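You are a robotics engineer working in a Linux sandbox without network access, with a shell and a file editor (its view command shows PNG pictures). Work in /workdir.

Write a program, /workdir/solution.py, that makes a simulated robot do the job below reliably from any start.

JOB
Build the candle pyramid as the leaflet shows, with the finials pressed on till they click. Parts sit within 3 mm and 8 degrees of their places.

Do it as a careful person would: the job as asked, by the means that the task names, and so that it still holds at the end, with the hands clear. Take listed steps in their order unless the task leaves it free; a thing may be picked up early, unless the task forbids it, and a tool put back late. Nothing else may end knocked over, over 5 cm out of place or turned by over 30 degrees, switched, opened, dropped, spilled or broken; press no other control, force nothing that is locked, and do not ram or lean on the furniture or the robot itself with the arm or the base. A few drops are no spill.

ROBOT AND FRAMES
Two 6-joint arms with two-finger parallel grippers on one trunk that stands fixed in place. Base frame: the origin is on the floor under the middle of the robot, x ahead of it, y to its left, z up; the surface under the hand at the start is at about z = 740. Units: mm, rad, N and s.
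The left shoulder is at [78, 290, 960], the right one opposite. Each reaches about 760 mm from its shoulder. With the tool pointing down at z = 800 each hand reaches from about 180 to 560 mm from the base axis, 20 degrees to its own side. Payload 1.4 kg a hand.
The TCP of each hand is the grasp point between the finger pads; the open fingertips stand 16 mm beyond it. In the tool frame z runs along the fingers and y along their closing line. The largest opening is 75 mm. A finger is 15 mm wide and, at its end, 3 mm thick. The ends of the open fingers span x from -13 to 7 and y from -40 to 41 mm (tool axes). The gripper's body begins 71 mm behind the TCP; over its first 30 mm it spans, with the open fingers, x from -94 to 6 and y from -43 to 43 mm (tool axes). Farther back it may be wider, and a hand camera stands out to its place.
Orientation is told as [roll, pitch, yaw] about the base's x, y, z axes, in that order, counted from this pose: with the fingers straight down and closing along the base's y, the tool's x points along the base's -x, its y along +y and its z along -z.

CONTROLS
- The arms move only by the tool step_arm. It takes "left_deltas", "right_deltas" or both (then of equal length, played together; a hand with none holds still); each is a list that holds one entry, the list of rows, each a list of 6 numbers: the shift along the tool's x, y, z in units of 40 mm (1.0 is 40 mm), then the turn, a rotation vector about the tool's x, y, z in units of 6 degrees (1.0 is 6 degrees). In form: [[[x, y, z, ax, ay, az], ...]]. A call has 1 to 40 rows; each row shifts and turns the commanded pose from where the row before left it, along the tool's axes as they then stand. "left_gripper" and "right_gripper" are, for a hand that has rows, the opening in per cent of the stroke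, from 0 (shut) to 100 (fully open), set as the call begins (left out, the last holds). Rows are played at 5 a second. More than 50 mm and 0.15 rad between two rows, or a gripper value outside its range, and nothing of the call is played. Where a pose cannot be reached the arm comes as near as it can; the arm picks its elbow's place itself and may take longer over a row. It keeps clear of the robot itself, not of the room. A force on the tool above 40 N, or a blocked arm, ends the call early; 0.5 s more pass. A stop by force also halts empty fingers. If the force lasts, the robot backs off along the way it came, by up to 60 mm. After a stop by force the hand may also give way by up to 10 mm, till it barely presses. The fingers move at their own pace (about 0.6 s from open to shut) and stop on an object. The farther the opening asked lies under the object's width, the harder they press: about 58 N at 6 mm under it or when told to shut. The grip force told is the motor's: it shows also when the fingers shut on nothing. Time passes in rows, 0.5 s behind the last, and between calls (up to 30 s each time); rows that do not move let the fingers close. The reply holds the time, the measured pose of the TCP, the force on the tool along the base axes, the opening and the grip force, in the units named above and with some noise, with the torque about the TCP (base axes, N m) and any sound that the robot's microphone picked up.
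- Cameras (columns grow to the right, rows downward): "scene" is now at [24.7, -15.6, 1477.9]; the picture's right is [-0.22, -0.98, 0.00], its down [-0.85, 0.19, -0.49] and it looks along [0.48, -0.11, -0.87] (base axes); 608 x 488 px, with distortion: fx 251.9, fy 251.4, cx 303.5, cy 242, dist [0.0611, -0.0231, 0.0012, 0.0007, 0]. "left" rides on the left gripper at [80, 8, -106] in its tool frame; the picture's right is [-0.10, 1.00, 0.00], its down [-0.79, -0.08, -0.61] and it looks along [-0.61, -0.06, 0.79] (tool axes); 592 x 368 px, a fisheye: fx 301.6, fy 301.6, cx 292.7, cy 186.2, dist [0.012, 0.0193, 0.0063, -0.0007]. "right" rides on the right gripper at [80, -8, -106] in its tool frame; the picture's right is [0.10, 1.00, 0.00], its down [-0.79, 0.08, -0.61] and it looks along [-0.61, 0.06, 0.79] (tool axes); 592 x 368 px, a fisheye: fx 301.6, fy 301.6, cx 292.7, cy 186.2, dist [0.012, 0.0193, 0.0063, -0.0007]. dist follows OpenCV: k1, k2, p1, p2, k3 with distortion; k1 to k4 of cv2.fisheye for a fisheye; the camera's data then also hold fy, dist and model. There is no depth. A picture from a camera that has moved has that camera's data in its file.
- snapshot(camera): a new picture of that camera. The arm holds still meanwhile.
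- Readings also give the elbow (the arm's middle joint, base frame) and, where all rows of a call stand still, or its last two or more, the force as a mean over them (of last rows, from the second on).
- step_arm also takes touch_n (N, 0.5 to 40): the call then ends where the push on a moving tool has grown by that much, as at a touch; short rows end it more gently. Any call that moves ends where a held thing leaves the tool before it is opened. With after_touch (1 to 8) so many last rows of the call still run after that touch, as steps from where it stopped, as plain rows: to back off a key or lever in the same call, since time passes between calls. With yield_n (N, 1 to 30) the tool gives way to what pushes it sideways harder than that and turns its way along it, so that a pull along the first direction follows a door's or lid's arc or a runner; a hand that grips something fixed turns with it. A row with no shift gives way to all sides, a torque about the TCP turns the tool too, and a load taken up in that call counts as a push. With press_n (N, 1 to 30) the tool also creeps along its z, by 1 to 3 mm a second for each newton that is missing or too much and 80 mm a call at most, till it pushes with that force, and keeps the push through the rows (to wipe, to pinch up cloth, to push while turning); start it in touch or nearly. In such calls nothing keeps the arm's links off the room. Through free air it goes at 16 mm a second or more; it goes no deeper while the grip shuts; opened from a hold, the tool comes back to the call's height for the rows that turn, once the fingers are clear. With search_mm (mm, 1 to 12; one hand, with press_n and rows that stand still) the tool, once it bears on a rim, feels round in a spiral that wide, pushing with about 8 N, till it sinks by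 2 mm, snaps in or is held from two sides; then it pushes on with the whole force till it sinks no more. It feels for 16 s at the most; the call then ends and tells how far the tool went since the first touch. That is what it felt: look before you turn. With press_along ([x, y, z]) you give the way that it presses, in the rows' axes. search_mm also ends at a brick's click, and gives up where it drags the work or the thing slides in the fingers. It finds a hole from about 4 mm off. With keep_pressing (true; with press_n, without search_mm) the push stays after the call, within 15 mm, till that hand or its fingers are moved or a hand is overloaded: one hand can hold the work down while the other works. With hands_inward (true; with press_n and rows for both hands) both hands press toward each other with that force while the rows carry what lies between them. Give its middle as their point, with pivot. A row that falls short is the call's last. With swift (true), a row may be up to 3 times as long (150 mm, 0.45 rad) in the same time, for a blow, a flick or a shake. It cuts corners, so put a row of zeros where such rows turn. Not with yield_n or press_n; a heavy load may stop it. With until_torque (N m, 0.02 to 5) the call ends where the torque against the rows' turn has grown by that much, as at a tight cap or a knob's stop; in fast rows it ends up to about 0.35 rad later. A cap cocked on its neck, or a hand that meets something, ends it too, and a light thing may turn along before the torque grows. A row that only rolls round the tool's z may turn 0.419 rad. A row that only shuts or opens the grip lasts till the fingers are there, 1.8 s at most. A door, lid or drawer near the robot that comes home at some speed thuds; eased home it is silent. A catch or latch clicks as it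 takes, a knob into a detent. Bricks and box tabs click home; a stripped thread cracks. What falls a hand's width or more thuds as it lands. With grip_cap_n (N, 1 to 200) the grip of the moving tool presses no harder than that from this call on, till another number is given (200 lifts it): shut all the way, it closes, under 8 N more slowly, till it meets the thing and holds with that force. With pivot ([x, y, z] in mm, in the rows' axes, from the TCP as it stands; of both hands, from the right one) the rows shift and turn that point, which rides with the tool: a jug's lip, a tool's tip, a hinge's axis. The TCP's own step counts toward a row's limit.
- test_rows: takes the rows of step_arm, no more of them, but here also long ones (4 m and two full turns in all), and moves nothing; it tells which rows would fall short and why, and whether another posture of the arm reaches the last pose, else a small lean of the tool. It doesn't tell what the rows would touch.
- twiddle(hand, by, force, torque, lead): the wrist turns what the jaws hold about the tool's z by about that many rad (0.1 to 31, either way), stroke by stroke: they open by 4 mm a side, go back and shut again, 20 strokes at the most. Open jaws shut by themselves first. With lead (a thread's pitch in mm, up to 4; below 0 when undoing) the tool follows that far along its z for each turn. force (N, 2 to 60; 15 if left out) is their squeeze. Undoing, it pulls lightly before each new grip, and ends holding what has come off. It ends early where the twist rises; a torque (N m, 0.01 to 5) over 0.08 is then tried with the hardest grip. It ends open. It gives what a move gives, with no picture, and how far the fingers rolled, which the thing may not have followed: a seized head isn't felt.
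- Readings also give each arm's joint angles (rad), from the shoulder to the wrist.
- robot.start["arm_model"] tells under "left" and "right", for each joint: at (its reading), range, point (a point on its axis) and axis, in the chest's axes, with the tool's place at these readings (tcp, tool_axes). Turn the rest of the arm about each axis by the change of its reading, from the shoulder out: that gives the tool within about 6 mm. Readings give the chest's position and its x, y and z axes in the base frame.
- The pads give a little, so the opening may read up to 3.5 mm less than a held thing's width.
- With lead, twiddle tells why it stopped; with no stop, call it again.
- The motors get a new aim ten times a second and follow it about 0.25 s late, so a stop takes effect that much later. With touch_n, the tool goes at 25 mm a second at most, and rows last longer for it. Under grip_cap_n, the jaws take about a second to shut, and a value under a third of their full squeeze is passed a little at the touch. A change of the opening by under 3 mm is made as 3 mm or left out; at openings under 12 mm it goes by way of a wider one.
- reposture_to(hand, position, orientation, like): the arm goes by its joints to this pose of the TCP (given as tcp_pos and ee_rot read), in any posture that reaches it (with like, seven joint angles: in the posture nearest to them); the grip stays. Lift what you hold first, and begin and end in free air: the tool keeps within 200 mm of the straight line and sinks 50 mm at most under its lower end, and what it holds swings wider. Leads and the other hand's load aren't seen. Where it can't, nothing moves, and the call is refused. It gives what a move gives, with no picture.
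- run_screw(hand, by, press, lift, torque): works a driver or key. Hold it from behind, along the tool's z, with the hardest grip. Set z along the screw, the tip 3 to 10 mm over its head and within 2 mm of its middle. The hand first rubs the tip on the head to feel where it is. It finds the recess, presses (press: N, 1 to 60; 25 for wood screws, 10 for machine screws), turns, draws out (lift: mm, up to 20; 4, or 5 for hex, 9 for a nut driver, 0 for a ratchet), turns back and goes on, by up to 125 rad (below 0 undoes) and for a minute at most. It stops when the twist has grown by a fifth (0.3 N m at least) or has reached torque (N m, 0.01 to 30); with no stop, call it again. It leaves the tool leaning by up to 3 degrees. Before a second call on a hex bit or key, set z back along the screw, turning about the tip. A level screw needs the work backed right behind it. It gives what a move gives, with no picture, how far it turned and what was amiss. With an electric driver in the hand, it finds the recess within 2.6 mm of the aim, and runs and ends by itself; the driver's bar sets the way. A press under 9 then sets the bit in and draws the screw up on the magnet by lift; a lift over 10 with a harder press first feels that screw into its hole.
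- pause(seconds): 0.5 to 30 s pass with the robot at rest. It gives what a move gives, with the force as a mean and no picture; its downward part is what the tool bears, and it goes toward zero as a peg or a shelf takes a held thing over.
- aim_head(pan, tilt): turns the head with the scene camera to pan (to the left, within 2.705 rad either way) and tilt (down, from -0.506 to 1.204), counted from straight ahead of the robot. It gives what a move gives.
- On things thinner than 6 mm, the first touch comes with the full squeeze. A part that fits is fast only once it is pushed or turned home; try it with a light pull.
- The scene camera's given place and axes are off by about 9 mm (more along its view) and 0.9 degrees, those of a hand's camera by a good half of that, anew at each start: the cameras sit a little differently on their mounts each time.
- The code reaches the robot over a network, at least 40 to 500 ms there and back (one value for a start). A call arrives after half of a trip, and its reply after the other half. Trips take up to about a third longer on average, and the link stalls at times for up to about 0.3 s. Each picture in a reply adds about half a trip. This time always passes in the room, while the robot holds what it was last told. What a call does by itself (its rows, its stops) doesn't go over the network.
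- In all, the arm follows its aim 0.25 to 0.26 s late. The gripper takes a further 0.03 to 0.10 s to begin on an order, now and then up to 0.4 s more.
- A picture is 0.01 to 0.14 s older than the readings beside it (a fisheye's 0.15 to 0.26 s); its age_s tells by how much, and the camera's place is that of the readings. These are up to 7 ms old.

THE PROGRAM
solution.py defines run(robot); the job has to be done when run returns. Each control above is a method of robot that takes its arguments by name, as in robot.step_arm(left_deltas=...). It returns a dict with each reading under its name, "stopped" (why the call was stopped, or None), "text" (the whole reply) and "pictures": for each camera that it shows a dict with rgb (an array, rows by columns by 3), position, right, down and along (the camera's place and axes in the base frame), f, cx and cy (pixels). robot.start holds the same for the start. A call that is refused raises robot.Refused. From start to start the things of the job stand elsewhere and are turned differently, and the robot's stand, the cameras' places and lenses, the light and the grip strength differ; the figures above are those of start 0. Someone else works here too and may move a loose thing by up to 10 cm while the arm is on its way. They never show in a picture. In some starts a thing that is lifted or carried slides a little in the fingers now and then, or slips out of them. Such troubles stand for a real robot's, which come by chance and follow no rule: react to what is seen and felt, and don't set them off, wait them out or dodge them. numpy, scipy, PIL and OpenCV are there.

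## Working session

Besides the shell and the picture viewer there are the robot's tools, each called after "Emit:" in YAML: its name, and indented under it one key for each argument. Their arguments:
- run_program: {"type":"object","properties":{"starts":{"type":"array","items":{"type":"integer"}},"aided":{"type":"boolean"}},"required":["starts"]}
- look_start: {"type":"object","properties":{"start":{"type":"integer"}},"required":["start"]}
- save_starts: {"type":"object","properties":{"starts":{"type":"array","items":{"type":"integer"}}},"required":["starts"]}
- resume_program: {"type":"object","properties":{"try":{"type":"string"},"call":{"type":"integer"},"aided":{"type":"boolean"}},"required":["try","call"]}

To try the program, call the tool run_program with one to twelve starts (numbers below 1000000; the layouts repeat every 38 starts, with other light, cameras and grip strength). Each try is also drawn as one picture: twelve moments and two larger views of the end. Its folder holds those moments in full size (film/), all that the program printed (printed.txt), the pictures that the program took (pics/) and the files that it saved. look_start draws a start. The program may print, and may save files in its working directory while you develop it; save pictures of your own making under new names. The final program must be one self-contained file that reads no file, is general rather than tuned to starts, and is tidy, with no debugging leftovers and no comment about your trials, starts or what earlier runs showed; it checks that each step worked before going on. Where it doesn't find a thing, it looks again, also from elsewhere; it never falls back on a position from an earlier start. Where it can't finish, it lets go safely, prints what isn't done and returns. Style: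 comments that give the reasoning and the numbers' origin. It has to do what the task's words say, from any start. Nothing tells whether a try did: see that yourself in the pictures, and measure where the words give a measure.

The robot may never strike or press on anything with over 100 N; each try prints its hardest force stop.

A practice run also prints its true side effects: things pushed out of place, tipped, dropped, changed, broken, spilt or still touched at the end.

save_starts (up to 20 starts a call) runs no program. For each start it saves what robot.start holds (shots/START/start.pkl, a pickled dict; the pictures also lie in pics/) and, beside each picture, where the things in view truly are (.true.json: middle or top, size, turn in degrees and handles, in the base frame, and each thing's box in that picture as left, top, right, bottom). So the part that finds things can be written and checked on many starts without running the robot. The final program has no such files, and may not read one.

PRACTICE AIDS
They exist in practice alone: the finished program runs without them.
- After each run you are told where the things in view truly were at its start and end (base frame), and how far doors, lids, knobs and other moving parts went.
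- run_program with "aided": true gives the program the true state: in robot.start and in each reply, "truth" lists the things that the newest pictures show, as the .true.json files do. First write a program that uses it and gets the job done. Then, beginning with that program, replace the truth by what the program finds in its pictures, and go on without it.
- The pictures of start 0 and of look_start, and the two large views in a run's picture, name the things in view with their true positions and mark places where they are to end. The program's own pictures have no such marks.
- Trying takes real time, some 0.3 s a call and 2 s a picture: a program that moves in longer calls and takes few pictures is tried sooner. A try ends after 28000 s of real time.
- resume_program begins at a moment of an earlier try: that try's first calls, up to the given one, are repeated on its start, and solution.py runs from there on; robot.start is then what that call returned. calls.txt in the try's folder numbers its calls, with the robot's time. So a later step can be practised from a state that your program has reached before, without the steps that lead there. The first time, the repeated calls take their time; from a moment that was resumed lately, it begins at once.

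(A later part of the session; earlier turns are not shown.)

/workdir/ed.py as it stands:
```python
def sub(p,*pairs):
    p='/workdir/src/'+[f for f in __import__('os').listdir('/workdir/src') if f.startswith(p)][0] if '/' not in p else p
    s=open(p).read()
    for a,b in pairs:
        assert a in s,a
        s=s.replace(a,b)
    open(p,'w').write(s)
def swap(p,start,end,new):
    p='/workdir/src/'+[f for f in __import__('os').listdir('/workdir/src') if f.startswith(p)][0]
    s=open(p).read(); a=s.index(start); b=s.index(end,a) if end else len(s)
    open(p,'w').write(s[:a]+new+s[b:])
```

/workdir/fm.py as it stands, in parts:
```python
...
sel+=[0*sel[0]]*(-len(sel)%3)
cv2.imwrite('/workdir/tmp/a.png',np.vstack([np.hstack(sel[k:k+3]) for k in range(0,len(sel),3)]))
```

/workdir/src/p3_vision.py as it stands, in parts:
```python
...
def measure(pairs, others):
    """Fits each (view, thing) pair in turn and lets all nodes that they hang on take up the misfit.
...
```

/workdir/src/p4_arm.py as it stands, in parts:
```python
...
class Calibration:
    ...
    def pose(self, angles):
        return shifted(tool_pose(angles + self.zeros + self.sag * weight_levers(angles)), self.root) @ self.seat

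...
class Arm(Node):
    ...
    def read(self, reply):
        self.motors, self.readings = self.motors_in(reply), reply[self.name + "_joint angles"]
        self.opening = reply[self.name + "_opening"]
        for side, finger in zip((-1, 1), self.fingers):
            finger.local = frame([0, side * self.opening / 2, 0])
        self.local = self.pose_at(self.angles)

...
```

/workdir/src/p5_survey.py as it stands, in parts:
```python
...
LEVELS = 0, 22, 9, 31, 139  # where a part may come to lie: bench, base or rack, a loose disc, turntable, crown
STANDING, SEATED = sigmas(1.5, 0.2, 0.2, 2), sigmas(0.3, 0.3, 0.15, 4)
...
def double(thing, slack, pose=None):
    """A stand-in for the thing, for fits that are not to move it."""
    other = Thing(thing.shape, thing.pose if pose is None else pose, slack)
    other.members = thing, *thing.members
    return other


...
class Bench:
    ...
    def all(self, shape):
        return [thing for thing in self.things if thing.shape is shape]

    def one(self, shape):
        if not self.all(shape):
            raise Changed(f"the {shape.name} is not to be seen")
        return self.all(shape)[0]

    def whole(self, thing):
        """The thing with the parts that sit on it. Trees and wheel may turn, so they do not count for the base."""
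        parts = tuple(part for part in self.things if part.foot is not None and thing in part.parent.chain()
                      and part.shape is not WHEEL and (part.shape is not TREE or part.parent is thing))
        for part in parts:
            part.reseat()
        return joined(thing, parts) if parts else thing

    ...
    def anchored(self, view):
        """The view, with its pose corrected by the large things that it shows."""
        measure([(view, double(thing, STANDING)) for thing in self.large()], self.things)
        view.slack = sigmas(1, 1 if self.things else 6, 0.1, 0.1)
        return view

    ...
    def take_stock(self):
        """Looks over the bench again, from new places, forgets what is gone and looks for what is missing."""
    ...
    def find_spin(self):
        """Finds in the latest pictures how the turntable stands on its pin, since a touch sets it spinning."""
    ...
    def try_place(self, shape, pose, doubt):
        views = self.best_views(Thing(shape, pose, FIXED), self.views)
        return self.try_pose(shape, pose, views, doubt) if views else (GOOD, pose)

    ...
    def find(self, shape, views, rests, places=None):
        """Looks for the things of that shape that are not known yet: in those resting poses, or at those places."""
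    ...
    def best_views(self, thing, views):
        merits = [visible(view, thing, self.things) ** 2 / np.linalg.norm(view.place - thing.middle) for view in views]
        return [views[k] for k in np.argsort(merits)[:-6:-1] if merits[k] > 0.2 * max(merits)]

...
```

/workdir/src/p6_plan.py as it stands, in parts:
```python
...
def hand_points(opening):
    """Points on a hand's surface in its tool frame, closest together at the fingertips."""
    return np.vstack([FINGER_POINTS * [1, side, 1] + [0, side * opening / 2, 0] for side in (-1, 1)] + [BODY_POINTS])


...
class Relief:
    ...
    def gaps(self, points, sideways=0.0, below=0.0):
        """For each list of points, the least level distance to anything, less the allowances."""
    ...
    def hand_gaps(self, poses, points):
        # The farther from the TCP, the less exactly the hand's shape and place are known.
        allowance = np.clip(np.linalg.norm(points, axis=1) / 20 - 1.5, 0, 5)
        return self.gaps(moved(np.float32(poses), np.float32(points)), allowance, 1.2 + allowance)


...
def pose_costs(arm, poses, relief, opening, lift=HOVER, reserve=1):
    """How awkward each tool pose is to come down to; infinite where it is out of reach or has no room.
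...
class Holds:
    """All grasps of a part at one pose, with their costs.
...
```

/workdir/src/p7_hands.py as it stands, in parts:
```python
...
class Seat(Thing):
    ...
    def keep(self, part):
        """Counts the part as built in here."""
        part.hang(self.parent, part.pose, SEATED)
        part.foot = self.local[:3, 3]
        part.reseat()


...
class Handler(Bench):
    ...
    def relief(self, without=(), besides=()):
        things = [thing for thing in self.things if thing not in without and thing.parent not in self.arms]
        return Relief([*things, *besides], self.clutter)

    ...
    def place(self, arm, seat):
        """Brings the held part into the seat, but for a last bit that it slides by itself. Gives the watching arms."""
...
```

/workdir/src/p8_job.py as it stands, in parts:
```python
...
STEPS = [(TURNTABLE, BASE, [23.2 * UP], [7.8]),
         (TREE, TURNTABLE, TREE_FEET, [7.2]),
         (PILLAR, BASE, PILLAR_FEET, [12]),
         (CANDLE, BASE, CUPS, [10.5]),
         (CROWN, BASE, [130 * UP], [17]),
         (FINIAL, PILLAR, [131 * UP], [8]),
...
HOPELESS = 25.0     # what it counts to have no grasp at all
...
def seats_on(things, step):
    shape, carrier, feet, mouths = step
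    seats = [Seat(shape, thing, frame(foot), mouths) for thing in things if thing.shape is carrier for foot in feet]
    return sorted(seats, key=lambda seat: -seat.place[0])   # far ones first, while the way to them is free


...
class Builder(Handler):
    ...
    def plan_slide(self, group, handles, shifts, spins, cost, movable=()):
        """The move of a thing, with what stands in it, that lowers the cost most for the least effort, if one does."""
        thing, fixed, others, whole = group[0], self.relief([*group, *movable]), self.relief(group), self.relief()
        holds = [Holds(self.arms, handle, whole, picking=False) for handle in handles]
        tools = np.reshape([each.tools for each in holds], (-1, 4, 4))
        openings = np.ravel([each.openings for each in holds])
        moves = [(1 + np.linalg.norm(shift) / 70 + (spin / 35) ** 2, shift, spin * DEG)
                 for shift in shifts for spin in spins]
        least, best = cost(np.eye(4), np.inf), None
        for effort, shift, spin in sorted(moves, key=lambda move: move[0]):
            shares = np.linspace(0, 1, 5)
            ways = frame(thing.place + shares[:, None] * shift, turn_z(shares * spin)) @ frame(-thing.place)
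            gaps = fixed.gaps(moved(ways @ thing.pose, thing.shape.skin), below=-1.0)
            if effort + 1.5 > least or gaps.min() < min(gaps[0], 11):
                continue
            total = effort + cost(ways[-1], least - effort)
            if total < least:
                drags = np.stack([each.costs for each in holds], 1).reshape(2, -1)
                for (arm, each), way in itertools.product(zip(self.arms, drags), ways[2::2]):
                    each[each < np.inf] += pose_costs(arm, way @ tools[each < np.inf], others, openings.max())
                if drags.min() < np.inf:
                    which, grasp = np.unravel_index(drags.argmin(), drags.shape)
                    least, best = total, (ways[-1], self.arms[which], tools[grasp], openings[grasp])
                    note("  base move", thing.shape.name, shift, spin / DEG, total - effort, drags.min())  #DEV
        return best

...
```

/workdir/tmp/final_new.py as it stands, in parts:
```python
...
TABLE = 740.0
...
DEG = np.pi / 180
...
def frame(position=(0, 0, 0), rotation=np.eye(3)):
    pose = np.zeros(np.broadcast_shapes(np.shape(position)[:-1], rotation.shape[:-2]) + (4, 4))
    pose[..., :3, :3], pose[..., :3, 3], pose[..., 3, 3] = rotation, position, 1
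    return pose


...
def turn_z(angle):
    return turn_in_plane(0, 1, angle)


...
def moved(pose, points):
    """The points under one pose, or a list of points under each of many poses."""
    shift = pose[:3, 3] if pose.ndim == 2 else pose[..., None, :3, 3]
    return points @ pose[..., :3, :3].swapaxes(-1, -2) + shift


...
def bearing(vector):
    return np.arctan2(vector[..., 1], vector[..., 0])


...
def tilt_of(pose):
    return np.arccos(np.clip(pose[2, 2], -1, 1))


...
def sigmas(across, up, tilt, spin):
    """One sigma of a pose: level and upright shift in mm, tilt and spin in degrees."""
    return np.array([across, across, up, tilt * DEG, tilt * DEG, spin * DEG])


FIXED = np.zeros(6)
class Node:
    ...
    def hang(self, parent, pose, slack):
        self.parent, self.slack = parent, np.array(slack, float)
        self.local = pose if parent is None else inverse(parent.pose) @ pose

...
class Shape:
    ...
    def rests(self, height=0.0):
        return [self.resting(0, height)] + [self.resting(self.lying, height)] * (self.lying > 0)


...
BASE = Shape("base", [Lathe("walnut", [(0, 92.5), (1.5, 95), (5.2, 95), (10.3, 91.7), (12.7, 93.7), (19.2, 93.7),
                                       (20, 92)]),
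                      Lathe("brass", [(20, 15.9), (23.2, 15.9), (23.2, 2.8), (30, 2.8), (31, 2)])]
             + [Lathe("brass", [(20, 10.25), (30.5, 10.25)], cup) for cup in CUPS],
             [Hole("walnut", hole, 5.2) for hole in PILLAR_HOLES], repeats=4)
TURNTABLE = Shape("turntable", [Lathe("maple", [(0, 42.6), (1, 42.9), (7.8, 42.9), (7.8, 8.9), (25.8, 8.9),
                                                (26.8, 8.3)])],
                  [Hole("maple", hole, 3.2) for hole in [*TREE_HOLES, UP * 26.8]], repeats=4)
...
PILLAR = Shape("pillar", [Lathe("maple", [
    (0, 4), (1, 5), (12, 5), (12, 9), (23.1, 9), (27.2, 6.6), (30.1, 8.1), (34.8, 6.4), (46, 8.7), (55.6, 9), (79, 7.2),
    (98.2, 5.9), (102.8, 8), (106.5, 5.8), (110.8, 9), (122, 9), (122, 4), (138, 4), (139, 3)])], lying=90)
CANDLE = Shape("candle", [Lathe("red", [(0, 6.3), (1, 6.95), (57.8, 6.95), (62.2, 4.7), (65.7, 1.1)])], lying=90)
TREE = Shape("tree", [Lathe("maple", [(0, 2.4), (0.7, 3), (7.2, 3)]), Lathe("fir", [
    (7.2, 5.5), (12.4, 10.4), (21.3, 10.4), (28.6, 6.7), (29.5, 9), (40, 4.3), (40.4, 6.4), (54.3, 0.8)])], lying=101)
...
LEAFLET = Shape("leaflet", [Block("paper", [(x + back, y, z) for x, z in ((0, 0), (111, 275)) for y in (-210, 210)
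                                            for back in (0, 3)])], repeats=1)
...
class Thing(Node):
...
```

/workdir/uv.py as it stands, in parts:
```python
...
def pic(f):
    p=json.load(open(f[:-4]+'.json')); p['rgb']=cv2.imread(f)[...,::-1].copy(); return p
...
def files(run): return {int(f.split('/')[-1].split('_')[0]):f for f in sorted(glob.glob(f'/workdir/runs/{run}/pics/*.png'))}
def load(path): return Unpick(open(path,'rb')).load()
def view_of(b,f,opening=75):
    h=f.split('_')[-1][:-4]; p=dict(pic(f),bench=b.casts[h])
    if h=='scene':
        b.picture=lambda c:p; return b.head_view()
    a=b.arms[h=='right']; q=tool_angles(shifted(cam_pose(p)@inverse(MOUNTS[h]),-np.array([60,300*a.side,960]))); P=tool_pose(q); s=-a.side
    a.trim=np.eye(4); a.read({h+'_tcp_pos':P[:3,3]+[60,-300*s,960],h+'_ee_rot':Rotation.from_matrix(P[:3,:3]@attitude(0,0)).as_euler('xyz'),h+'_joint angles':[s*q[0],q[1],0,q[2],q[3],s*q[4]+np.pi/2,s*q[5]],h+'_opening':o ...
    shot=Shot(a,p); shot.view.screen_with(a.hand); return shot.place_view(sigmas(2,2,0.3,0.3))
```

```bash
cd /workdir && cat > pw.py <<'E'
"""pw.py RUN n,n,... [cols]: the pictures with these numbers (or the next ones), upright"""
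import sys,cv2,numpy as np,glob
F={int(f.split('/')[-1].split('_')[0]):f for f in glob.glob(f'/workdir/runs/{sys.argv[1]}/pics/*.png')}; c=int(sys.argv[3]) if len(sys.argv)>3 else 3; ims=[]
for n in map(int,sys.argv[2].split(',')):
    n=min(k for k in F if k>=n); im=cv2.imread(F[n]); im=cv2.resize(im[60:300,110:496],(592,368),interpolation=cv2.INTER_CUBIC) if 'scene' in F[n] else im[::-1,::-1].copy()
    im=(255*(im/255.)**0.8).astype(np.uint8); cv2.putText(im,F[n].split('/')[-1][:-4],(5,22),0,0.7,(0,255,255),2); ims.append(im)
ims+=[0*ims[0]]*(-len(ims)%c); S=np.vstack([np.hstack(ims[k:k+c]) for k in range(0,len(ims),c)]); f=min(1,1400/S.shape[1]); cv2.imwrite('/workdir/tmp/a.png',cv2.resize(S,None,fx=f,fy=f,interpolation=cv2.INTER_AREA))
E
python pw.py 058_start2053 469,472,473,481,482,504,519,554,562 3; cat src/p6_plan.py
```

```text
# ---------------------------------------------------------------- room to move

def hand_points(opening):
    """Points on a hand's surface in its tool frame, closest together at the fingertips."""
    return np.vstack([FINGER_POINTS * [1, side, 1] + [0, side * opening / 2, 0] for side in (-1, 1)] + [BODY_POINTS])


FINGER_POINTS = np.vstack([solid.skin(spacing) for solid, spacing in zip(FINGERS[1].solids, (4, 8, 13, 13))])
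BODY_POINTS = np.vstack([solid.skin(15.0) for solid in PALM.solids + WRIST.solids])
BALL = unit(np.array([corner for corner in itertools.product((-1, 0, 1), repeat=3) if any(corner)]))


def link_points(calibration, angles, radius=42):
    """Points on the forearm, the wrist and the motor that stands out from it, as balls along them."""
    angles = angles + calibration.zeros
    elbow, wrist, sideways = np.moveaxis(skeleton(angles), -2, 0)
    motor = sideways - 55 * (turn_z(angles[..., 0]) @ turn_y(slopes(angles)[..., 2]))[..., 0]
    centres = np.stack([wrist + (elbow - wrist) * share for share in np.linspace(0, 1, 6)] + [sideways, motor], -2)
    return (centres[..., None, :] + radius * BALL).reshape(*angles.shape[:-1], 8 * len(BALL), 3) + calibration.root


class Relief:
    """The heights of all that stands on the bench, on a grid of 1 mm, widened by a range of margins.

    Hands come and go from straight above, so the room under an overhang is of no use to them.
    """
    CORNER, CELLS = np.array([0, -700]), (1000, 1460)
    MARGINS = np.array([0, 1, 2, 3, 4, 6, 8, 11, 15, 20, 26])

    def __init__(self, things, clutter):
        first = (self.CORNER - GRID[0, 0, :2]) / GRID_STEP
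        cells = [np.round(first[k] + np.arange(self.CELLS[k]) / GRID_STEP).astype(int) for k in (0, 1)]
        heights = np.int16(clutter.take(cells[0], 0, mode="clip").take(cells[1], 1, mode="clip"))
        heights[:PLATE_FRONT - 6] = PLATE_TOP - TABLE
        for thing in things + [Thing(PEDESTAL, frame([60, y, TABLE]), FIXED) for y in (-300, 300)]:
            for points in thing.shape.skins:
                self.raise_under(heights, moved(thing.pose, points) - [*self.CORNER, TABLE])
        layers = [heights]
        for step in np.diff(self.MARGINS):
            disc = np.hypot(*np.mgrid[-step:step + 1, -step:step + 1]) < step + 0.2 + 0.3 * (len(layers) % 2)
            layers.append(cv2.dilate(layers[-1], np.uint8(disc)))
        self.layers = np.stack(layers)

    @staticmethod
    def raise_under(heights, points):
        low = np.maximum(points[:, :2].min(0) - 1, 0).astype(int)
        window = heights[low[0]:max(int(points[:, 0].max()) + 2, 0), low[1]:max(int(points[:, 1].max()) + 2, 0)]
        solid, corners = np.zeros_like(window), np.int32(np.round(points[:, :2] - low))[:, ::-1]
        for height in np.unique(np.round(points[:, 2])) if window.size else ():
            cv2.fillConvexPoly(solid, cv2.convexHull(corners[points[:, 2] >= height - 1]), float(height))
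        np.maximum(window, solid, out=window)

    def gaps(self, points, sideways=0.0, below=0.0):
        """For each list of points, the least level distance to anything, less the allowances."""
        x, y = (np.clip(points[..., k] + (0.5 - self.CORNER[k]), 0, self.CELLS[k] - 1).astype(np.int32) for k in (0, 1))
        height = points[..., 2] - TABLE - below
        near = height < self.layers[-1][x, y]
        gaps = np.full(near.shape, 40.0, np.float32)
        gaps[near] = np.r_[-1, self.MARGINS][(height[near] >= self.layers[:, x[near], y[near]]).sum(0)]
        return (gaps - sideways).min(-1)

    def hides(self, points, eyes):
        """For each point and eye, whether anything stands between them."""
        return self.gaps(np.linspace(points, eyes, 20, axis=-2)[..., 2:, :]) < 0

    def hand_gaps(self, poses, points):
        # The farther from the TCP, the less exactly the hand's shape and place are known.
        allowance = np.clip(np.linalg.norm(points, axis=1) / 20 - 1.5, 0, 5)
        return self.gaps(moved(np.float32(poses), np.float32(points)), allowance, 1.2 + allowance)


def arm_points(arm, angles):
    """Points all over an arm, with what it holds, at one or many sets of joint angles."""
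    points = hand_points(arm.opening)[::2]
    if arm.held:
        points = np.r_[points, moved(arm.held.local, arm.held.shape.skin[::len(arm.held.shape.skin) // 250 + 1])]
    return np.concatenate([moved(arm.pose_at(angles), points), link_points(arm.calibration, angles)], -2)


def ascent(arm, angles, relief, steps=30):
    """Joint angles that lift the tool in steps of 10 mm.

    It goes straight up at first and while the elbow is well bent. After that it draws back as
    well, or the shoulder alone lifts it, whichever has more room.
    """
    path = [angles]
    for step in range(steps):
        here = path[-1]
        shifts = 10 * UP - np.array([[0], [4], [8]]) * level(here[0])
        ways = np.r_[arm.angles_at(shifted(arm.pose_at(here), shifts)), [here - [0, 0.02, 0, 0, 0, 0]]]
        straightening = (min(here[2], KINK + 0.65) - ways[:, 2]).clip(0) * (step > 2)
        cramped = arm.leeway(ways) < min(arm.leeway(here), 0.04) - 1e-6
        costs = np.array([0, 0.3, 0.6, 1]) + 30 * straightening + 100 * cramped
        if costs.argmin() > 0:
            costs += 10 / relief.gaps(arm_points(arm, ways)).clip(0.5, 20)
        path.append(ways[costs.argmin()])


def over_the_top(arm, goal, relief):
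    """The way up from where the arm is and the way down to the goal, high enough to cross between."""
    def clear(angles):
        return relief.gaps(arm_points(arm, angles), below=25.0) >= 20

    ways = [ascent(arm, arm.angles, relief), ascent(arm, goal, relief)]
    heights, ends = [arm.pose_at(way)[:, 2, 3] for way in ways], [np.argmax(clear(way)) for way in ways]
    while max(ends) < len(ways[0]):
        up, down = ways[0][:ends[0] + 1], ways[1][ends[1]::-1]
        across = between(up[-1], down[0], strides(up[-1], down[0], 20, 0.1))
        if clear(across).all():
            return up, across, down
        ends[int(heights[1][ends[1]] < heights[0][ends[0]])] += 1
    raise Trouble(f"the {arm.name} arm has no free way")


def guarded_points(arm, angles):
    """Points on an arm as its readings have it. The links count as thicker: the robot stops well before they meet."""
    read = Calibration(arm.side)
    return np.concatenate([moved(read.pose(angles), hand_points(arm.opening)[::2]), link_points(read, angles, 62)], -2)


def distance_between(arm, path, other, drop=0.0):
    """How near the arm comes along the path to the other one, also if that is lowered by the drop.

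    The robot refuses rows by its readings, which can put the hands 40 mm nearer than they are,
    so these count as well. They are known exactly, and need 25 mm less of a margin.
    """
    others = other.angles_at(shifted(other.pose, np.unique([0, -drop / 2, -drop])[:, None] * UP))
    true, read = (cKDTree(np.vstack(points(other, others))).query(points(arm, path), distance_upper_bound=80)[0].min()
                  for points in (arm_points, guarded_points))
    return min(true, read + 25)


# ---------------------------------------------------------------- grasps

SPINS = frame(rotation=turn_z(np.arange(0, 360, 10) * DEG))
PICK_ROOM, RELEASE_ROOM = 11.0, 7.0     # how much wider than the part the fingers open
HOVER = 48.0    # over a grasp; the fingertips then clear a pillar's top by 13


class Grasps:
    """The ways to hold a part across its axis, as tool poses in the part's frame.

    Each site gives the height over the foot where the pads end, and the part's width there.
    The fingers are at one of the leans (degrees) from the axis, which they cross at one of the
    depths beyond the TCP. A keyed part has holes to line up, so its spin in the hand matters.
    """
    PAD = np.array([(6.8, 0, 16), (-4.2, 0, 16), (6.8, 0, 4), (-15, 0, 4)])

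    def __init__(self, shape, sites, depths, leans, keyed=False, by_ends=False):
        rows = []
        for (rank, (height, width)), depth, lean in itertools.product(enumerate(sites), depths, leans):
            pose = frame(rotation=attitude(0, lean * DEG)) @ frame(-depth * UP)
            crossing = (height - moved(pose, self.PAD)[:, 2].min()) * UP
            if shape.distance(moved(shifted(pose, crossing), hand_points(width + 3))).min() > 0.3:
                # A small forward lean gives the hand's camera its best view. At -37 degrees it sees
                # the part end on, and cannot tell how far off it is. A deep grip holds best.
                cost = min(((lean - 20) / 60) ** 2, 2) + 12 * np.exp(-((lean + 37) / 14) ** 2) + (depth / 12) ** 4
                rows.append((shifted(pose, crossing), crossing, width, cost + 3 * rank))
        for side, height, lean in itertools.product((-90, 90), (2, 3.5), range(-30, 51, 20)) if by_ends else ():
            # Between foot and tip, to get a lying part out from where its sides cannot be reached.
            pose = frame(rotation=attitude(side * DEG, lean * DEG)) @ frame([-1.3, 0, -12])
            pose = shifted(pose, (height - moved(pose, self.PAD)[:, 2].min()) * UP)
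            rows.append((inverse(shape.rests()[1]) @ pose, shape.middle, shape.height, 5 + height / 2))
        self.poses, self.crossings, self.widths, self.costs = map(np.array, zip(*rows))
        self.keyed = keyed


STEEP, ANY_LEAN = range(-20, 70, 5), range(-120, 121, 10)
GRASPS = {
    CUP: Grasps(CUP, [(2.5, 20.5)], [9], STEEP),
    BAR: Grasps(BAR, [(8, 45)], [9], STEEP),
    TURNTABLE: Grasps(TURNTABLE, [(11, 18)], [7], STEEP, keyed=True),
    CROWN: Grasps(CROWN, [(11.5, 32)], [7], STEEP, keyed=True),
    WHEEL: Grasps(WHEEL, [(28.5, 18)], [7], STEEP),
    TREE: Grasps(TREE, [(15, 21), (24, 18), (35, 13)], [6, 10, 12],
                 [*range(-150, -20, 15), *STEEP, *range(70, 151, 10)]),
    PILLAR: Grasps(PILLAR, [(104, 18), (46, 18)], [4, 11], ANY_LEAN),
    CANDLE: Grasps(CANDLE, [(40, 14)], [4, 12], ANY_LEAN),
    FINIAL: Grasps(FINIAL, [(2.5, 18)], [7, 11, 13], range(-145, 146, 10), by_ends=True),
    SHAFT: Grasps(SHAFT, [(130, 16)], [5, 11.5], ANY_LEAN),
}


def body_gaps(arm, angles, points):
    """How far a hand stays from the robot's body as the readings have it, since the robot refuses to go nearer."""
    # Besides the hand itself it keeps two balls clear, one round the fingertips and one round their roots.
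    points, radii = np.r_[points, [(0, 0, 10), (-44, 0, -30)]], np.r_[np.zeros(len(points)), 17, 45]
    x, y, z = np.moveaxis(moved(shifted(tool_pose(angles), [60, 300 * arm.side, 960]), points), -1, 0)
    plate = x - PLATE_FRONT, z - PLATE_TOP - 15
    pedestal = np.hypot(x - 60, np.abs(y) - 300) - PEDESTAL.radius, z - TABLE - PEDESTAL.height
    return (np.linalg.norm(np.clip([plate, pedestal], 0, None), axis=1).min(0) - radii).min(-1)


def slant_costs(poses):
    """A closing line that is not level would tip the part as the fingers shut or open."""
    return 25 * poses[..., 2, 1] ** 2


def pose_costs(arm, poses, relief, opening, lift=HOVER, reserve=1):
    """How awkward each tool pose is to come down to; infinite where it is out of reach or has no room.

    A plan keeps a reserve of both, since a part never sits in the fingers quite as planned.
    """
    angles = arm.angles_at(np.array([poses, shifted(poses, lift * UP)]))
    # A nearly straight elbow has little reach left for corrections, and makes them coarse.
    spare, angles = arm.leeway(angles - [0, 0, 0.08, 0, 0, 0]).min(0), angles[0]
    left, gaps, points = np.flatnonzero(spare > 0.02 + 0.04 * reserve), np.zeros(len(poses)), hand_points(opening)
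    corners = points[ConvexHull(points).vertices]
    for some in (corners, points[::6], points):
        for batch in np.array_split(left, len(left) * len(some) // 200000 + 1):
            gaps[batch] = relief.hand_gaps(shifted(poses[batch], 2.5 * (1 - reserve) * UP), some)
            if (poses[batch, 0, 3] < 380).any():    # aims lead by 5 to 10 mm
                gaps[batch] = np.minimum(gaps[batch], (body_gaps(arm, angles[batch], some) - 10) / 3)
        left = left[gaps[left] >= reserve]
    costs = np.full(len(poses), np.inf)
    # The weights make a roomy pose with a well-bent elbow and a straight wrist cost about 1.
    posture = 0.25 * (angles[left, 4:] ** 2).sum(1) + (0.9 / (angles[left, 2] - KINK).clip(0.45, 1.2)) ** 4 - 0.3
    costs[left] = 8 / gaps[left].clip(0.5, 15) + 0.15 / spare[left].clip(None, 0.5) + posture
    # No camera measures the links, so their places are known to a centimetre only.
    room = relief.gaps(link_points(arm.calibration, angles[left]), 8, 8)
    costs[left] += np.where(room < 0, np.inf, (12 - room).clip(0) / 3)
    # Nor is the edge of the robot's plate measured, which the camera of a forward leaning hand comes near.
    past_edge = moved(poses[left], corners)[..., ::2] - [PLATE_FRONT, PLATE_TOP]
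    costs[left] += (22 - np.linalg.norm(past_edge.clip(0), axis=2).min(1)).clip(0) / 4
    return costs


class Holds:
    """All grasps of a part at one pose, with their costs.

    The axes of the costs are: arm, grasp, choices that are free again at the next pose, and
    the spin in the hand that a keyed part keeps. A lying part may be taken a little askew,
    since the closing fingers turn it straight.
    """

    def __init__(self, arms, thing, relief, room=PICK_ROOM, lift=HOVER, picking=True):
        grasps, pose = GRASPS[thing.shape], thing.pose
        choices = [(0, room)] + [(0, 6)] * picking
        if picking and tilt_of(pose) > 1:
            choices += [(k * 15, room + abs(k) * 6) for k in (-1, 1, -2, 2)]
        skews, rooms = np.array(choices).T[..., None]
        spins = SPINS[::18] if thing.shape is BAR else SPINS[np.abs((pose @ SPINS)[:, 2, 1]) < 0.4]
        crossings = moved(pose, grasps.crossings)[:, None, None]
        tools = frame(crossings, turn_z(skews * DEG)) @ shifted(pose @ spins @ grasps.poses[:, None, None], -crossings)
        widths = grasps.widths[:, None, None]
        openings = np.broadcast_to(widths + rooms, tools.shape[:3])
        own = grasps.costs[:, None, None] / 2 + (skews * widths / 270) ** 2 + 3 * (rooms < room) + slant_costs(tools)
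        costs = np.array([own] * len(arms))
        for (arm, each), opening in itertools.product(zip(arms, costs), np.unique(openings)):
            each[openings == opening] += pose_costs(arm, tools[openings == opening], relief, opening, lift)
        for (arm, each), (height, cost) in itertools.product(zip(arms, costs), [(lift, 4), (0, 1.5)] * picking):
            # Without a view of the part, the grasp has only the survey to go by.
            free = each < np.inf
            eyes = (tools[free] @ arm.mount)[:, :3, 3] + height * UP
            each[free] += cost * relief.hides(np.broadcast_to(crossings, (*free.shape, 3))[free], eyes)
        axes = (len(tools), -1, len(SPINS) // 4) if grasps.keyed else (len(tools), -1, 1)
        self.tools, self.openings = tools.reshape(*axes, 4, 4), openings.reshape(axes)
        self.costs = costs.reshape(len(arms), *axes)
        self.least = self.costs.min(2, keepdims=True)


def viewpoints(arm, target):
    """Joint angles that show the target in the part of the hand's picture that the fingers leave free."""
    heading, dip, distance, aside, below = np.array(list(itertools.product(
        np.arange(0, 360, 15) * DEG, np.array([12, 25, 40, 55, 70]) * DEG, (185, 225, 280, 350, 430),
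        np.array([-25, 0, 25]) * DEG, np.array([16, 25]) * DEG))).T
    sight = attitude(heading, np.pi / 2 - dip)
    rotation = sight @ turn_x(aside) @ turn_y(below)
    angles = arm.angles_at(frame(target - sight[:, :, 2] * distance[:, None] - rotation @ arm.mount[:3, 3], rotation))
    return angles[arm.leeway(angles) > 0.08]
```

View /workdir/tmp/a.png

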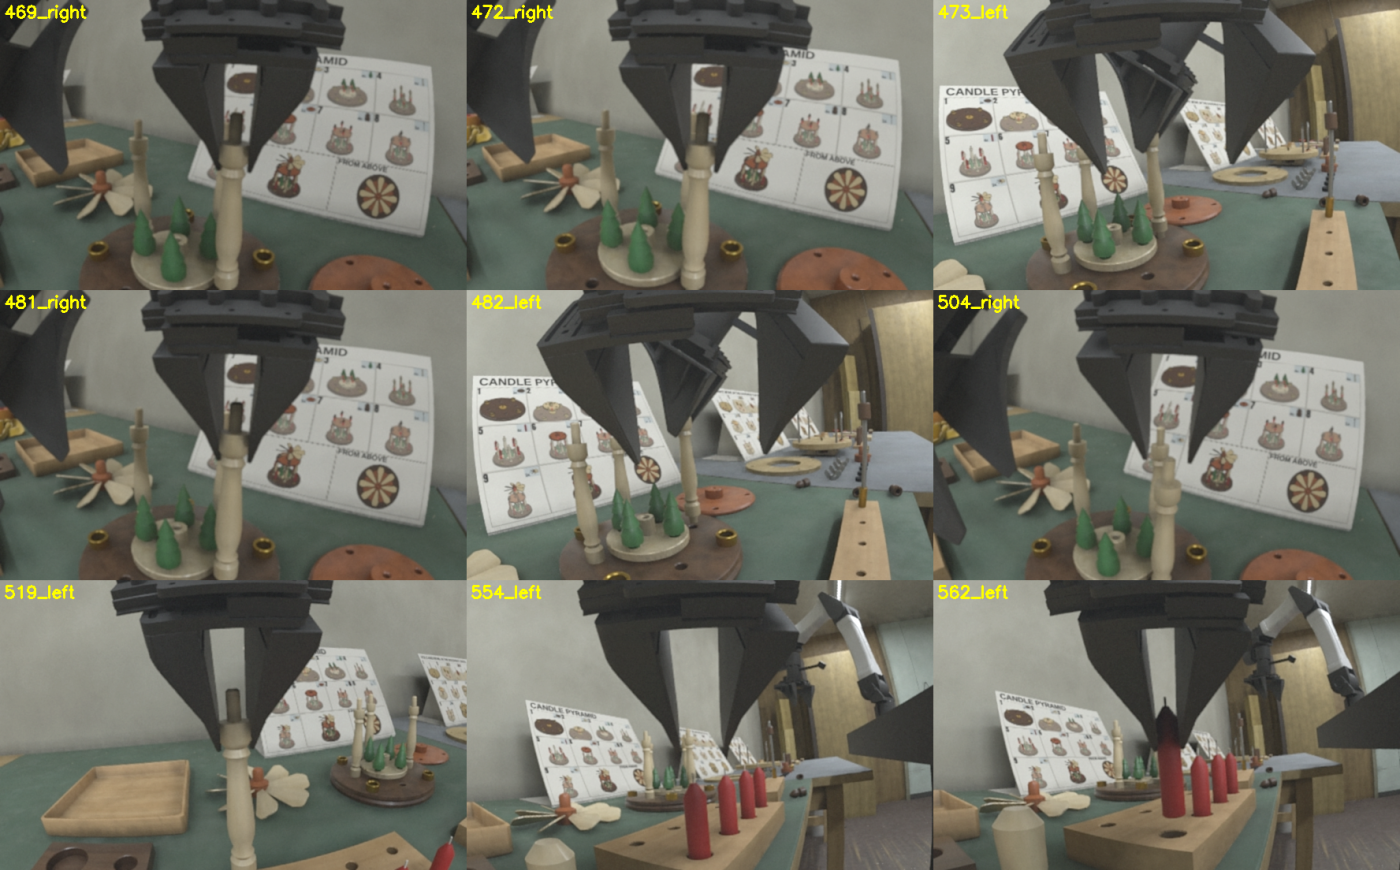

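```bash
cd /workdir && cat > tmp/t73.py <<'E'
exec(open('/workdir/uv.py').read())
import time
b=load('/workdir/runs/rf2053/state57.pkl'); F=files('058_start2053')
def make(b,xy,yaw,spin,npil,ncan):
    base=b.one(BASE); base.hang(None,frame([*xy,TABLE],turn_z(yaw*DEG)),STANDING)
    b.things=[t for t in b.things if t.shape not in(TREE,PILLAR,TURNTABLE,CANDLE)]
    for k,n in enumerate((1,4,npil,ncan)):
        for s in seats_on(b.things,STEPS[k])[:n]:
            t=Thing(s.shape,s.pose@frame(rotation=turn_z(spin*DEG*(k==0))),SEATED); s.keep(t); b.things.append(t)
make(b,(550,-30),39,0,3,0)
b.views=[view_of(b,F[n],o) for n,o in((504,27),(505,75))]
for v in b.views: v.slack=sigmas(5,3,.5,1); print(measure([(v,double(b.whole(b.one(BASE)),FIXED))],b.things)[0].quality); v.slack=FIXED
b.find_spin(); print('spin',bearing(b.one(TURNTABLE).local[:3,0])/DEG)
for xy,yaw in(((550,-30),39),((589,52),41),((470,49),8),((448,-32),-1),((428,-55),21),((516,-90),52),((562,101),31)):
  b.things=[t for t in b.things if t.shape in(BASE,LEAFLET)]; b.clutter=b.clutter*0; o=[]
  for npil,ncan in((3,0),(4,0),(4,4)):
    make(b,xy,yaw,-8,npil,ncan); rel=b.relief()
    o.append(np.round([Holds(b.arms,t,rel,picking=False).costs.min() for t in b.all(TREE)],0).tolist())
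  print(xy,yaw,o)
E
time python tmp/t73.py; tail -3 tmp/w/log.txt
```

```text
0.6529982094837216
0.7391716501969329
spin -7.600781889121153
(550, -30) 39 [[6.0, 6.0, 3.0, 3.0], [inf, inf, 7.0, 7.0], [inf, inf, 7.0, 7.0]]
(589, 52) 41 [[6.0, 6.0, 3.0, 3.0], [inf, inf, 7.0, 7.0], [inf, inf, 7.0, 7.0]]
(470, 49) 8 [[6.0, 3.0, 6.0, 3.0], [inf, 7.0, 7.0, 7.0], [inf, 7.0, 7.0, 7.0]]
(448, -32) -1 [[7.0, 6.0, 3.0, 3.0], [13.0, 7.0, 6.0, 7.0], [13.0, 7.0, 8.0, 7.0]]
(428, -55) 21 [[6.0, 6.0, 3.0, 3.0], [inf, 7.0, 7.0, 7.0], [inf, 7.0, 7.0, 7.0]]
(516, -90) 52 [[6.0, 7.0, 3.0, 3.0], [inf, inf, 7.0, 7.0], [inf, inf, 7.0, 7.0]]
(562, 101) 31 [[6.0, 6.0, 3.0, 3.0], [inf, inf, 7.0, 7.0], [inf, inf, 7.0, 7.0]]
   0   spin -7.60 [ 0 -5 -5 -6]
real	0m14.867s
user	0m14.479s
sys	0m0.304s
```

```bash
cd /workdir && cat > tmp/t74.py <<'E'
exec(open('/workdir/tmp/t73.py').read().split("make(b,(550")[0])
def cost(way, limit): return HOPELESS * np.allclose(way, np.eye(4))
for spin in(-6,-7,-7.6,-8,-9,8,20):
    make(b,(550,-30),39,spin,4,0); tt=b.one(TURNTABLE); trees=b.all(TREE)
    m=b.plan_slide([tt,*trees],trees,[np.zeros(3)],[-spin],cost)
    ways = frame(tt.place, turn_z(np.linspace(0,1,5) * -spin*DEG)) @ frame(-tt.place)
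    print(spin,bool(m),b.relief([tt,*trees]).gaps(moved(ways @ tt.pose, tt.shape.skin), below=-1.0))
E
time python tmp/t74.py; python pw.py 058_start2053 540,545,548,550,551,554 3;  ls runs/058_start2053/pics | grep png | awk -F_ '$1>515 && $1<565' | tr '\n' ' '
```

```text
-6 False [-1. -1. -1. -1. -1.]
-7 False [-1. -1. -1. -1. -1.]
-7.6 False [-1. -1. -1. -1. -1.]
-8 False [-1. -1. -1. -1. -1.]
-9 False [-1. -1. -1. -1. -1.]
8 False [-1. -1. -1. -1. -1.]
20 False [-1. -1. -1. -1. -1.]
519_left.png 530_left.png 531_right.png 534_left.png 535_right.png 537_left.png 538_right.png 544_left.png 545_right.png 554_left.png 557_left.png 562_left.png 
real	0m6.149s
user	0m5.850s
sys	0m0.264s
```

```bash
cd /workdir && cat > tmp/e72.py <<'E'
import sys; sys.path.insert(0,'/workdir')
from ed import *
sub('p8',('''                for (arm, each), way in itertools.product(zip(self.arms, drags), ways[2::2]):
                    each[each < np.inf] += pose_costs(arm, way @ tools[each < np.inf], others, openings.max())
''','''                for (arm, each), way, opening in itertools.product(zip(self.arms, drags), ways[2::2], set(openings)):
                    some = (each < np.inf) & (openings == opening)
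                    each[some] += pose_costs(arm, way @ tools[some], others, opening)
'''))
E
python tmp/e72.py; cat >> tmp/t74.py <<'E'
    if m: print('   ',m[1].name,m[2][:3,2].round(2),m[2][:3,3].round(),m[3], b.relief().hand_gaps(m[2][None],hand_points(m[3])), b.relief([tt,*trees]).hand_gaps((m[0]@m[2])[None],hand_points(m[3])))
E
python tmp/t74.py; grep -l "base move turntable" runs/0*/log.txt | while read f; do echo $f $(grep -E "CHECKPOINT|base move turntable" $f | awk '/CHECKPOINT/{c=$3} /base move/{print c, $(NF-2)}' | tr '\n' ';'); done | tail -40
```

```text
-6 False [-1. -1. -1. -1. -1.]
-7 False [-1. -1. -1. -1. -1.]
-7.6 False [-1. -1. -1. -1. -1.]
-8 False [-1. -1. -1. -1. -1.]
-9 False [-1. -1. -1. -1. -1.]
8 True [-1. -1. -1. -1. -1.]
    right [ 0.25  0.59 -0.77] [567. -15. 815.] 24.0 [1.48] [1.42]
20 True [-1. -1. -1. -1. -1.]
    right [ 0.63 -0.12 -0.77] [568. -44. 815.] 24.0 [1.67] [1.42]
runs/034_start18/log.txt tree 3.75;
runs/035_start25/log.txt tree 3.01;
runs/035_start39/log.txt tree -3.59;
runs/035_start51/log.txt tree -3.42;tree -3.22;
runs/035_start66/log.txt tree 6.44;tree 3.15;
runs/036_start8/log.txt tree 5.49;
runs/038_start24/log.txt tree -3.09;tree -3.45;
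runs/038_start26/log.txt tree 5.12;tree 3.22;
runs/038_start27/log.txt tree -3.31;
runs/038_start30/log.txt tree 3.55;tree 3.55;tree 3.55;tree 3.55;
runs/038_start36/log.txt tree 3.19;tree 3.52;
runs/039_start24/log.txt -3.09; -3.77;
runs/041_start24/log.txt tree 5.09;
runs/041_start57/log.txt tree -4.53;tree -3.32;tree -4.33;
runs/043_start48/log.txt tree 21.57;tree 5.14;tree 5.18;
runs/044_start104/log.txt tree 4.74;
runs/044_start75/log.txt tree -6.97;tree -4.00;tree 4.17;
runs/044_start76/log.txt tree 5.17;tree -8.89;
runs/044_start79/log.txt tree 3.67;
runs/044_start83/log.txt tree 7.50;
runs/044_start84/log.txt tree 3.97;tree 4.82;tree 4.80;
runs/044_start90/log.txt tree -3.73;
runs/046_start119/log.txt tree -8.80;
runs/046_start127/log.txt tree 3.09;
runs/046_start130/log.txt tree -3.98;
runs/046_start132/log.txt tree 3.77;
runs/046_start134/log.txt tree 4.90;
runs/046_start140/log.txt tree 3.57;
```

```bash
cd /workdir && ls runs/rf2064; cat > tmp/t75.py <<'E'
exec(open('/workdir/uv.py').read())
def make(b,xy,yaw,ntree):
    base=b.one(BASE); base.hang(None,frame([*xy,TABLE],turn_z(yaw*DEG)),STANDING)
    b.things=[t for t in b.things if t.shape not in(TREE,TURNTABLE)]
    for k,n in enumerate((1,ntree)):
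        for s in seats_on(b.things,STEPS[k])[:n]:
            t=Thing(s.shape,s.pose,SEATED); s.keep(t); b.things.append(t)
def stock(b,F,lo,hi):
    ns=[n for n in sorted(F) if lo<=n<=hi]; head=[F[n] for n in ns if 'scene' in F[n]][0]
    p=dict(pic(head),bench=b.casts['scene']); b.picture=lambda c:p
    class S:
        def __init__(s,f): s.view=view_of(b,f); s.view.screen_with=lambda h:None
        def place_view(s,slack): return s.view
    b.tour=lambda arm,v:[S(F[n]) for n in ns if arm.name in F[n]]
    b.take_stock(); show(b)
def show(b):
    for t in b.things:
        if t.shape in(BASE,TURNTABLE,TREE): print('  ',t.shape.name,t.place.round(1),'tilt %.1f yaw %.0f'%(tilt_of(t.pose)/DEG,bearing(t.pose[:3,0])/DEG),t.parent and t.parent.shape.name)
    print('   seats',[s.place.round(1).tolist() for s in seats_on(b.things,STEPS[1])])
if __name__=='__main__':
    b=load('/workdir/runs/rf2064/state59.pkl'); F=files('058_start2064'); make(b,(591,13.7),33,2)
    for lo,hi in eval(sys.argv[1]): print(lo); stock(b,F,lo,hi)
E
rm -f tmp/w/log.txt; time python tmp/t75.py "[(300,328),(393,422)]"; cut -c1-200 tmp/w/log.txt
```

```text
log.txt
look001.jpg
look002.jpg
look003.jpg
look004.jpg
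look005.jpg
look006.jpg
look007.jpg
look008.jpg
look009.jpg
look010.jpg
state140.pkl
state59.pkl
300
   base [590.7  13.8 740. ] tilt 0.1 yaw 33 None
   turntable [590.7  13.8 763.2] tilt 0.1 yaw 57 base
   tree [606.9  39.  763.9] tilt 0.1 yaw 57 turntable
   tree [616.   -2.4 763.8] tilt 0.1 yaw 57 turntable
   tree [565.1  38.7 764. ] tilt 13.0 yaw -2 None
   tree [ 356.4 -130.   740. ] tilt 0.3 yaw 0 None
   seats [[616.0, -2.4, 763.8], [606.9, 39.0, 763.9], [574.6, -11.5, 763.8], [565.5, 29.9, 763.9]]
393
   base [591.1  13.8 740. ] tilt 0.2 yaw 34 None
   turntable [591.2  13.8 763.2] tilt 0.2 yaw 166 base
   tree [553.3  49.5 762.4] tilt 10.3 yaw -1 None
   tree [ 357.  -130.2  740. ] tilt 0.2 yaw 0 None
   tree [592.6  57.5 763.9] tilt 0.5 yaw 1 None
   tree [619.7 -14.2 776.4] tilt 101.1 yaw 146 None
   seats [[620.2, 6.3, 763.8], [598.7, 42.8, 763.9], [583.7, -15.3, 763.8], [562.1, 21.3, 763.9]]
   0   spin 24.00 [40 38 25 21]
   0   fallen tr63 tr44
   0   find tree 0.49/0.00@[563, 42, 791] 0.10/0.00@[575, -12, 791] 0.00/0.00@[607, 39, 791]
   0   find tree 0.80/0.00@[563, 44, 791] 0.80/0.00@[562, 44, 791] 0.80/0.00@[563, 44, 790]
   0   find tree 0.58/0.64@[357, -130, 767]
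   0   spin 108.00 [4 0 0 0]
   0   fallen tr9 tr23
   0   find tree 0.52/0.00@[593, 58, 791] 0.13/0.00@[620, 6, 791] 0.08/0.00@[584, -15, 791]
   0   find tree 0.75/0.00@[591, 60, 793] 0.59/0.00@[592, 59, 791]
   0   find tree 0.65/0.66@[642, -29, 771]
real	0m31.965s
user	0m30.502s
sys	0m1.136s
```

```bash
cd /workdir && cat > tmp/t76.py <<'E'
__name__='x'
exec(open('/workdir/tmp/t75.py').read())
b=load('/workdir/runs/rf2064/state59.pkl'); F=files('058_start2064')
for lo,hi in [(300,328),(393,422),(486,518),(786,814)]:
    make(b,(591,13.7),33,0); tt=b.one(TURNTABLE); b.things.remove(tt)
    b.views=[b.anchored(view_of(b,F[n])) for n in sorted(F) if lo<n<=hi]
    q,p=b.try_place(BASE,b.one(BASE).pose,.4)
    views=b.best_views(tt,b.views)
    print(lo,'base',q.round(2),p[:3,3].round(1),'on pin',np.round([f.quality for f in measure([(v,double(tt,2*SEATED)) for v in views],b.things)],2))
    b.find(TURNTABLE,b.views,TURNTABLE.rests(23))
    for h in LEVELS: b.find(TREE,b.views,TREE.rests(h))
    show(b)
E
rm -f tmp/w/log.txt; time python tmp/t76.py; cut -c1-200 tmp/w/log.txt | grep turnt;  python pw.py 058_start2064 435,438,449,460,468,476,483,523,527,544,555,564 3
```

```text
300 base 0.0 [591.   13.7 740. ] on pin [0.31 0.38 0.2  0.33 0.36]
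   base [591.   13.7 740. ] tilt 0.0 yaw 33 None
   turntable [587.8  20.8 763. ] tilt 0.3 yaw -35 None
   tree [ 356.4 -130.   740. ] tilt 0.3 yaw 0 None
   tree [614.2  -0.9 772.7] tilt 25.2 yaw 138 None
   seats [[612.3, 3.5, 763.6], [605.1, 45.3, 763.5], [570.5, -3.7, 763.8], [563.3, 38.2, 763.7]]
393 base 0.0 [591.   13.7 740. ] on pin [0.23 0.2  0.27 0.2  0.27]
   base [591.   13.7 740. ] tilt 0.0 yaw 33 None
   turntable [574.3  33.8 763.1] tilt 0.8 yaw -33 None
   tree [ 357.  -130.4  740. ] tilt 0.1 yaw 0 None
   tree [619.6 -14.4 776.4] tilt 101.1 yaw 146 None
   tree [588.4  60.3 770.9] tilt 0.3 yaw -0 None
   seats [[599.4, 17.3, 764.0], [590.8, 58.9, 763.4], [557.8, 8.8, 763.9], [549.3, 50.3, 763.3]]
486 base 0.0 [591.   13.7 740. ] on pin [0.17 0.21 0.21 0.21 0.27]
   base [591.   13.7 740. ] tilt 0.0 yaw 33 None
   turntable [569.3  30.7 763.3] tilt 1.4 yaw 52 None
   tree [ 357.  -130.4  740. ] tilt 0.2 yaw -0 None
   tree [619.3 -14.  776.4] tilt 101.1 yaw 145 None
   tree [630.4  21.3 776.4] tilt 101.2 yaw -158 None
   tree [586.4  56.5 762.1] tilt 0.3 yaw -1 None
   seats [[593.1, 12.4, 764.6], [587.6, 54.4, 763.9], [551.0, 6.9, 763.8], [545.6, 49.0, 763.2]]
786 base 0.0 [591.   13.7 740. ] on pin [0.25 0.21 0.23 0.19 0.24]
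   base [591.   13.7 740. ] tilt 0.0 yaw 33 None
   turntable [566.   30.5 763. ] tilt 2.5 yaw 56 None
   tree [453.7  -8.8 754.5] tilt 101.2 yaw 134 None
   tree [619.3 -14.5 776.5] tilt 101.2 yaw 146 None
   tree [611.3  46.9 776.5] tilt 101.0 yaw 175 None
   tree [655.2  -8.7 776.5] tilt 100.9 yaw -131 None
   seats [[591.0, 13.9, 764.8], [582.6, 55.5, 763.9], [549.4, 5.5, 763.2], [541.0, 47.1, 762.3]]
   0   find turntable 0.46/0.46@[588, 21, 776] 0.33/0.29@[696, -492, 776]
   0   find turntable 0.45/0.48@[574, 34, 776] 0.34/0.29@[692, -492, 776]
   0   find turntable 0.61/0.56@[569, 31, 777] 0.22/0.42@[536, 32, 776]
   0   find turntable 0.83/0.66@[565, 31, 776] 0.19/0.41@[528, 32, 776]
real	1m22.460s
user	1m14.246s
sys	0m8.342s
```

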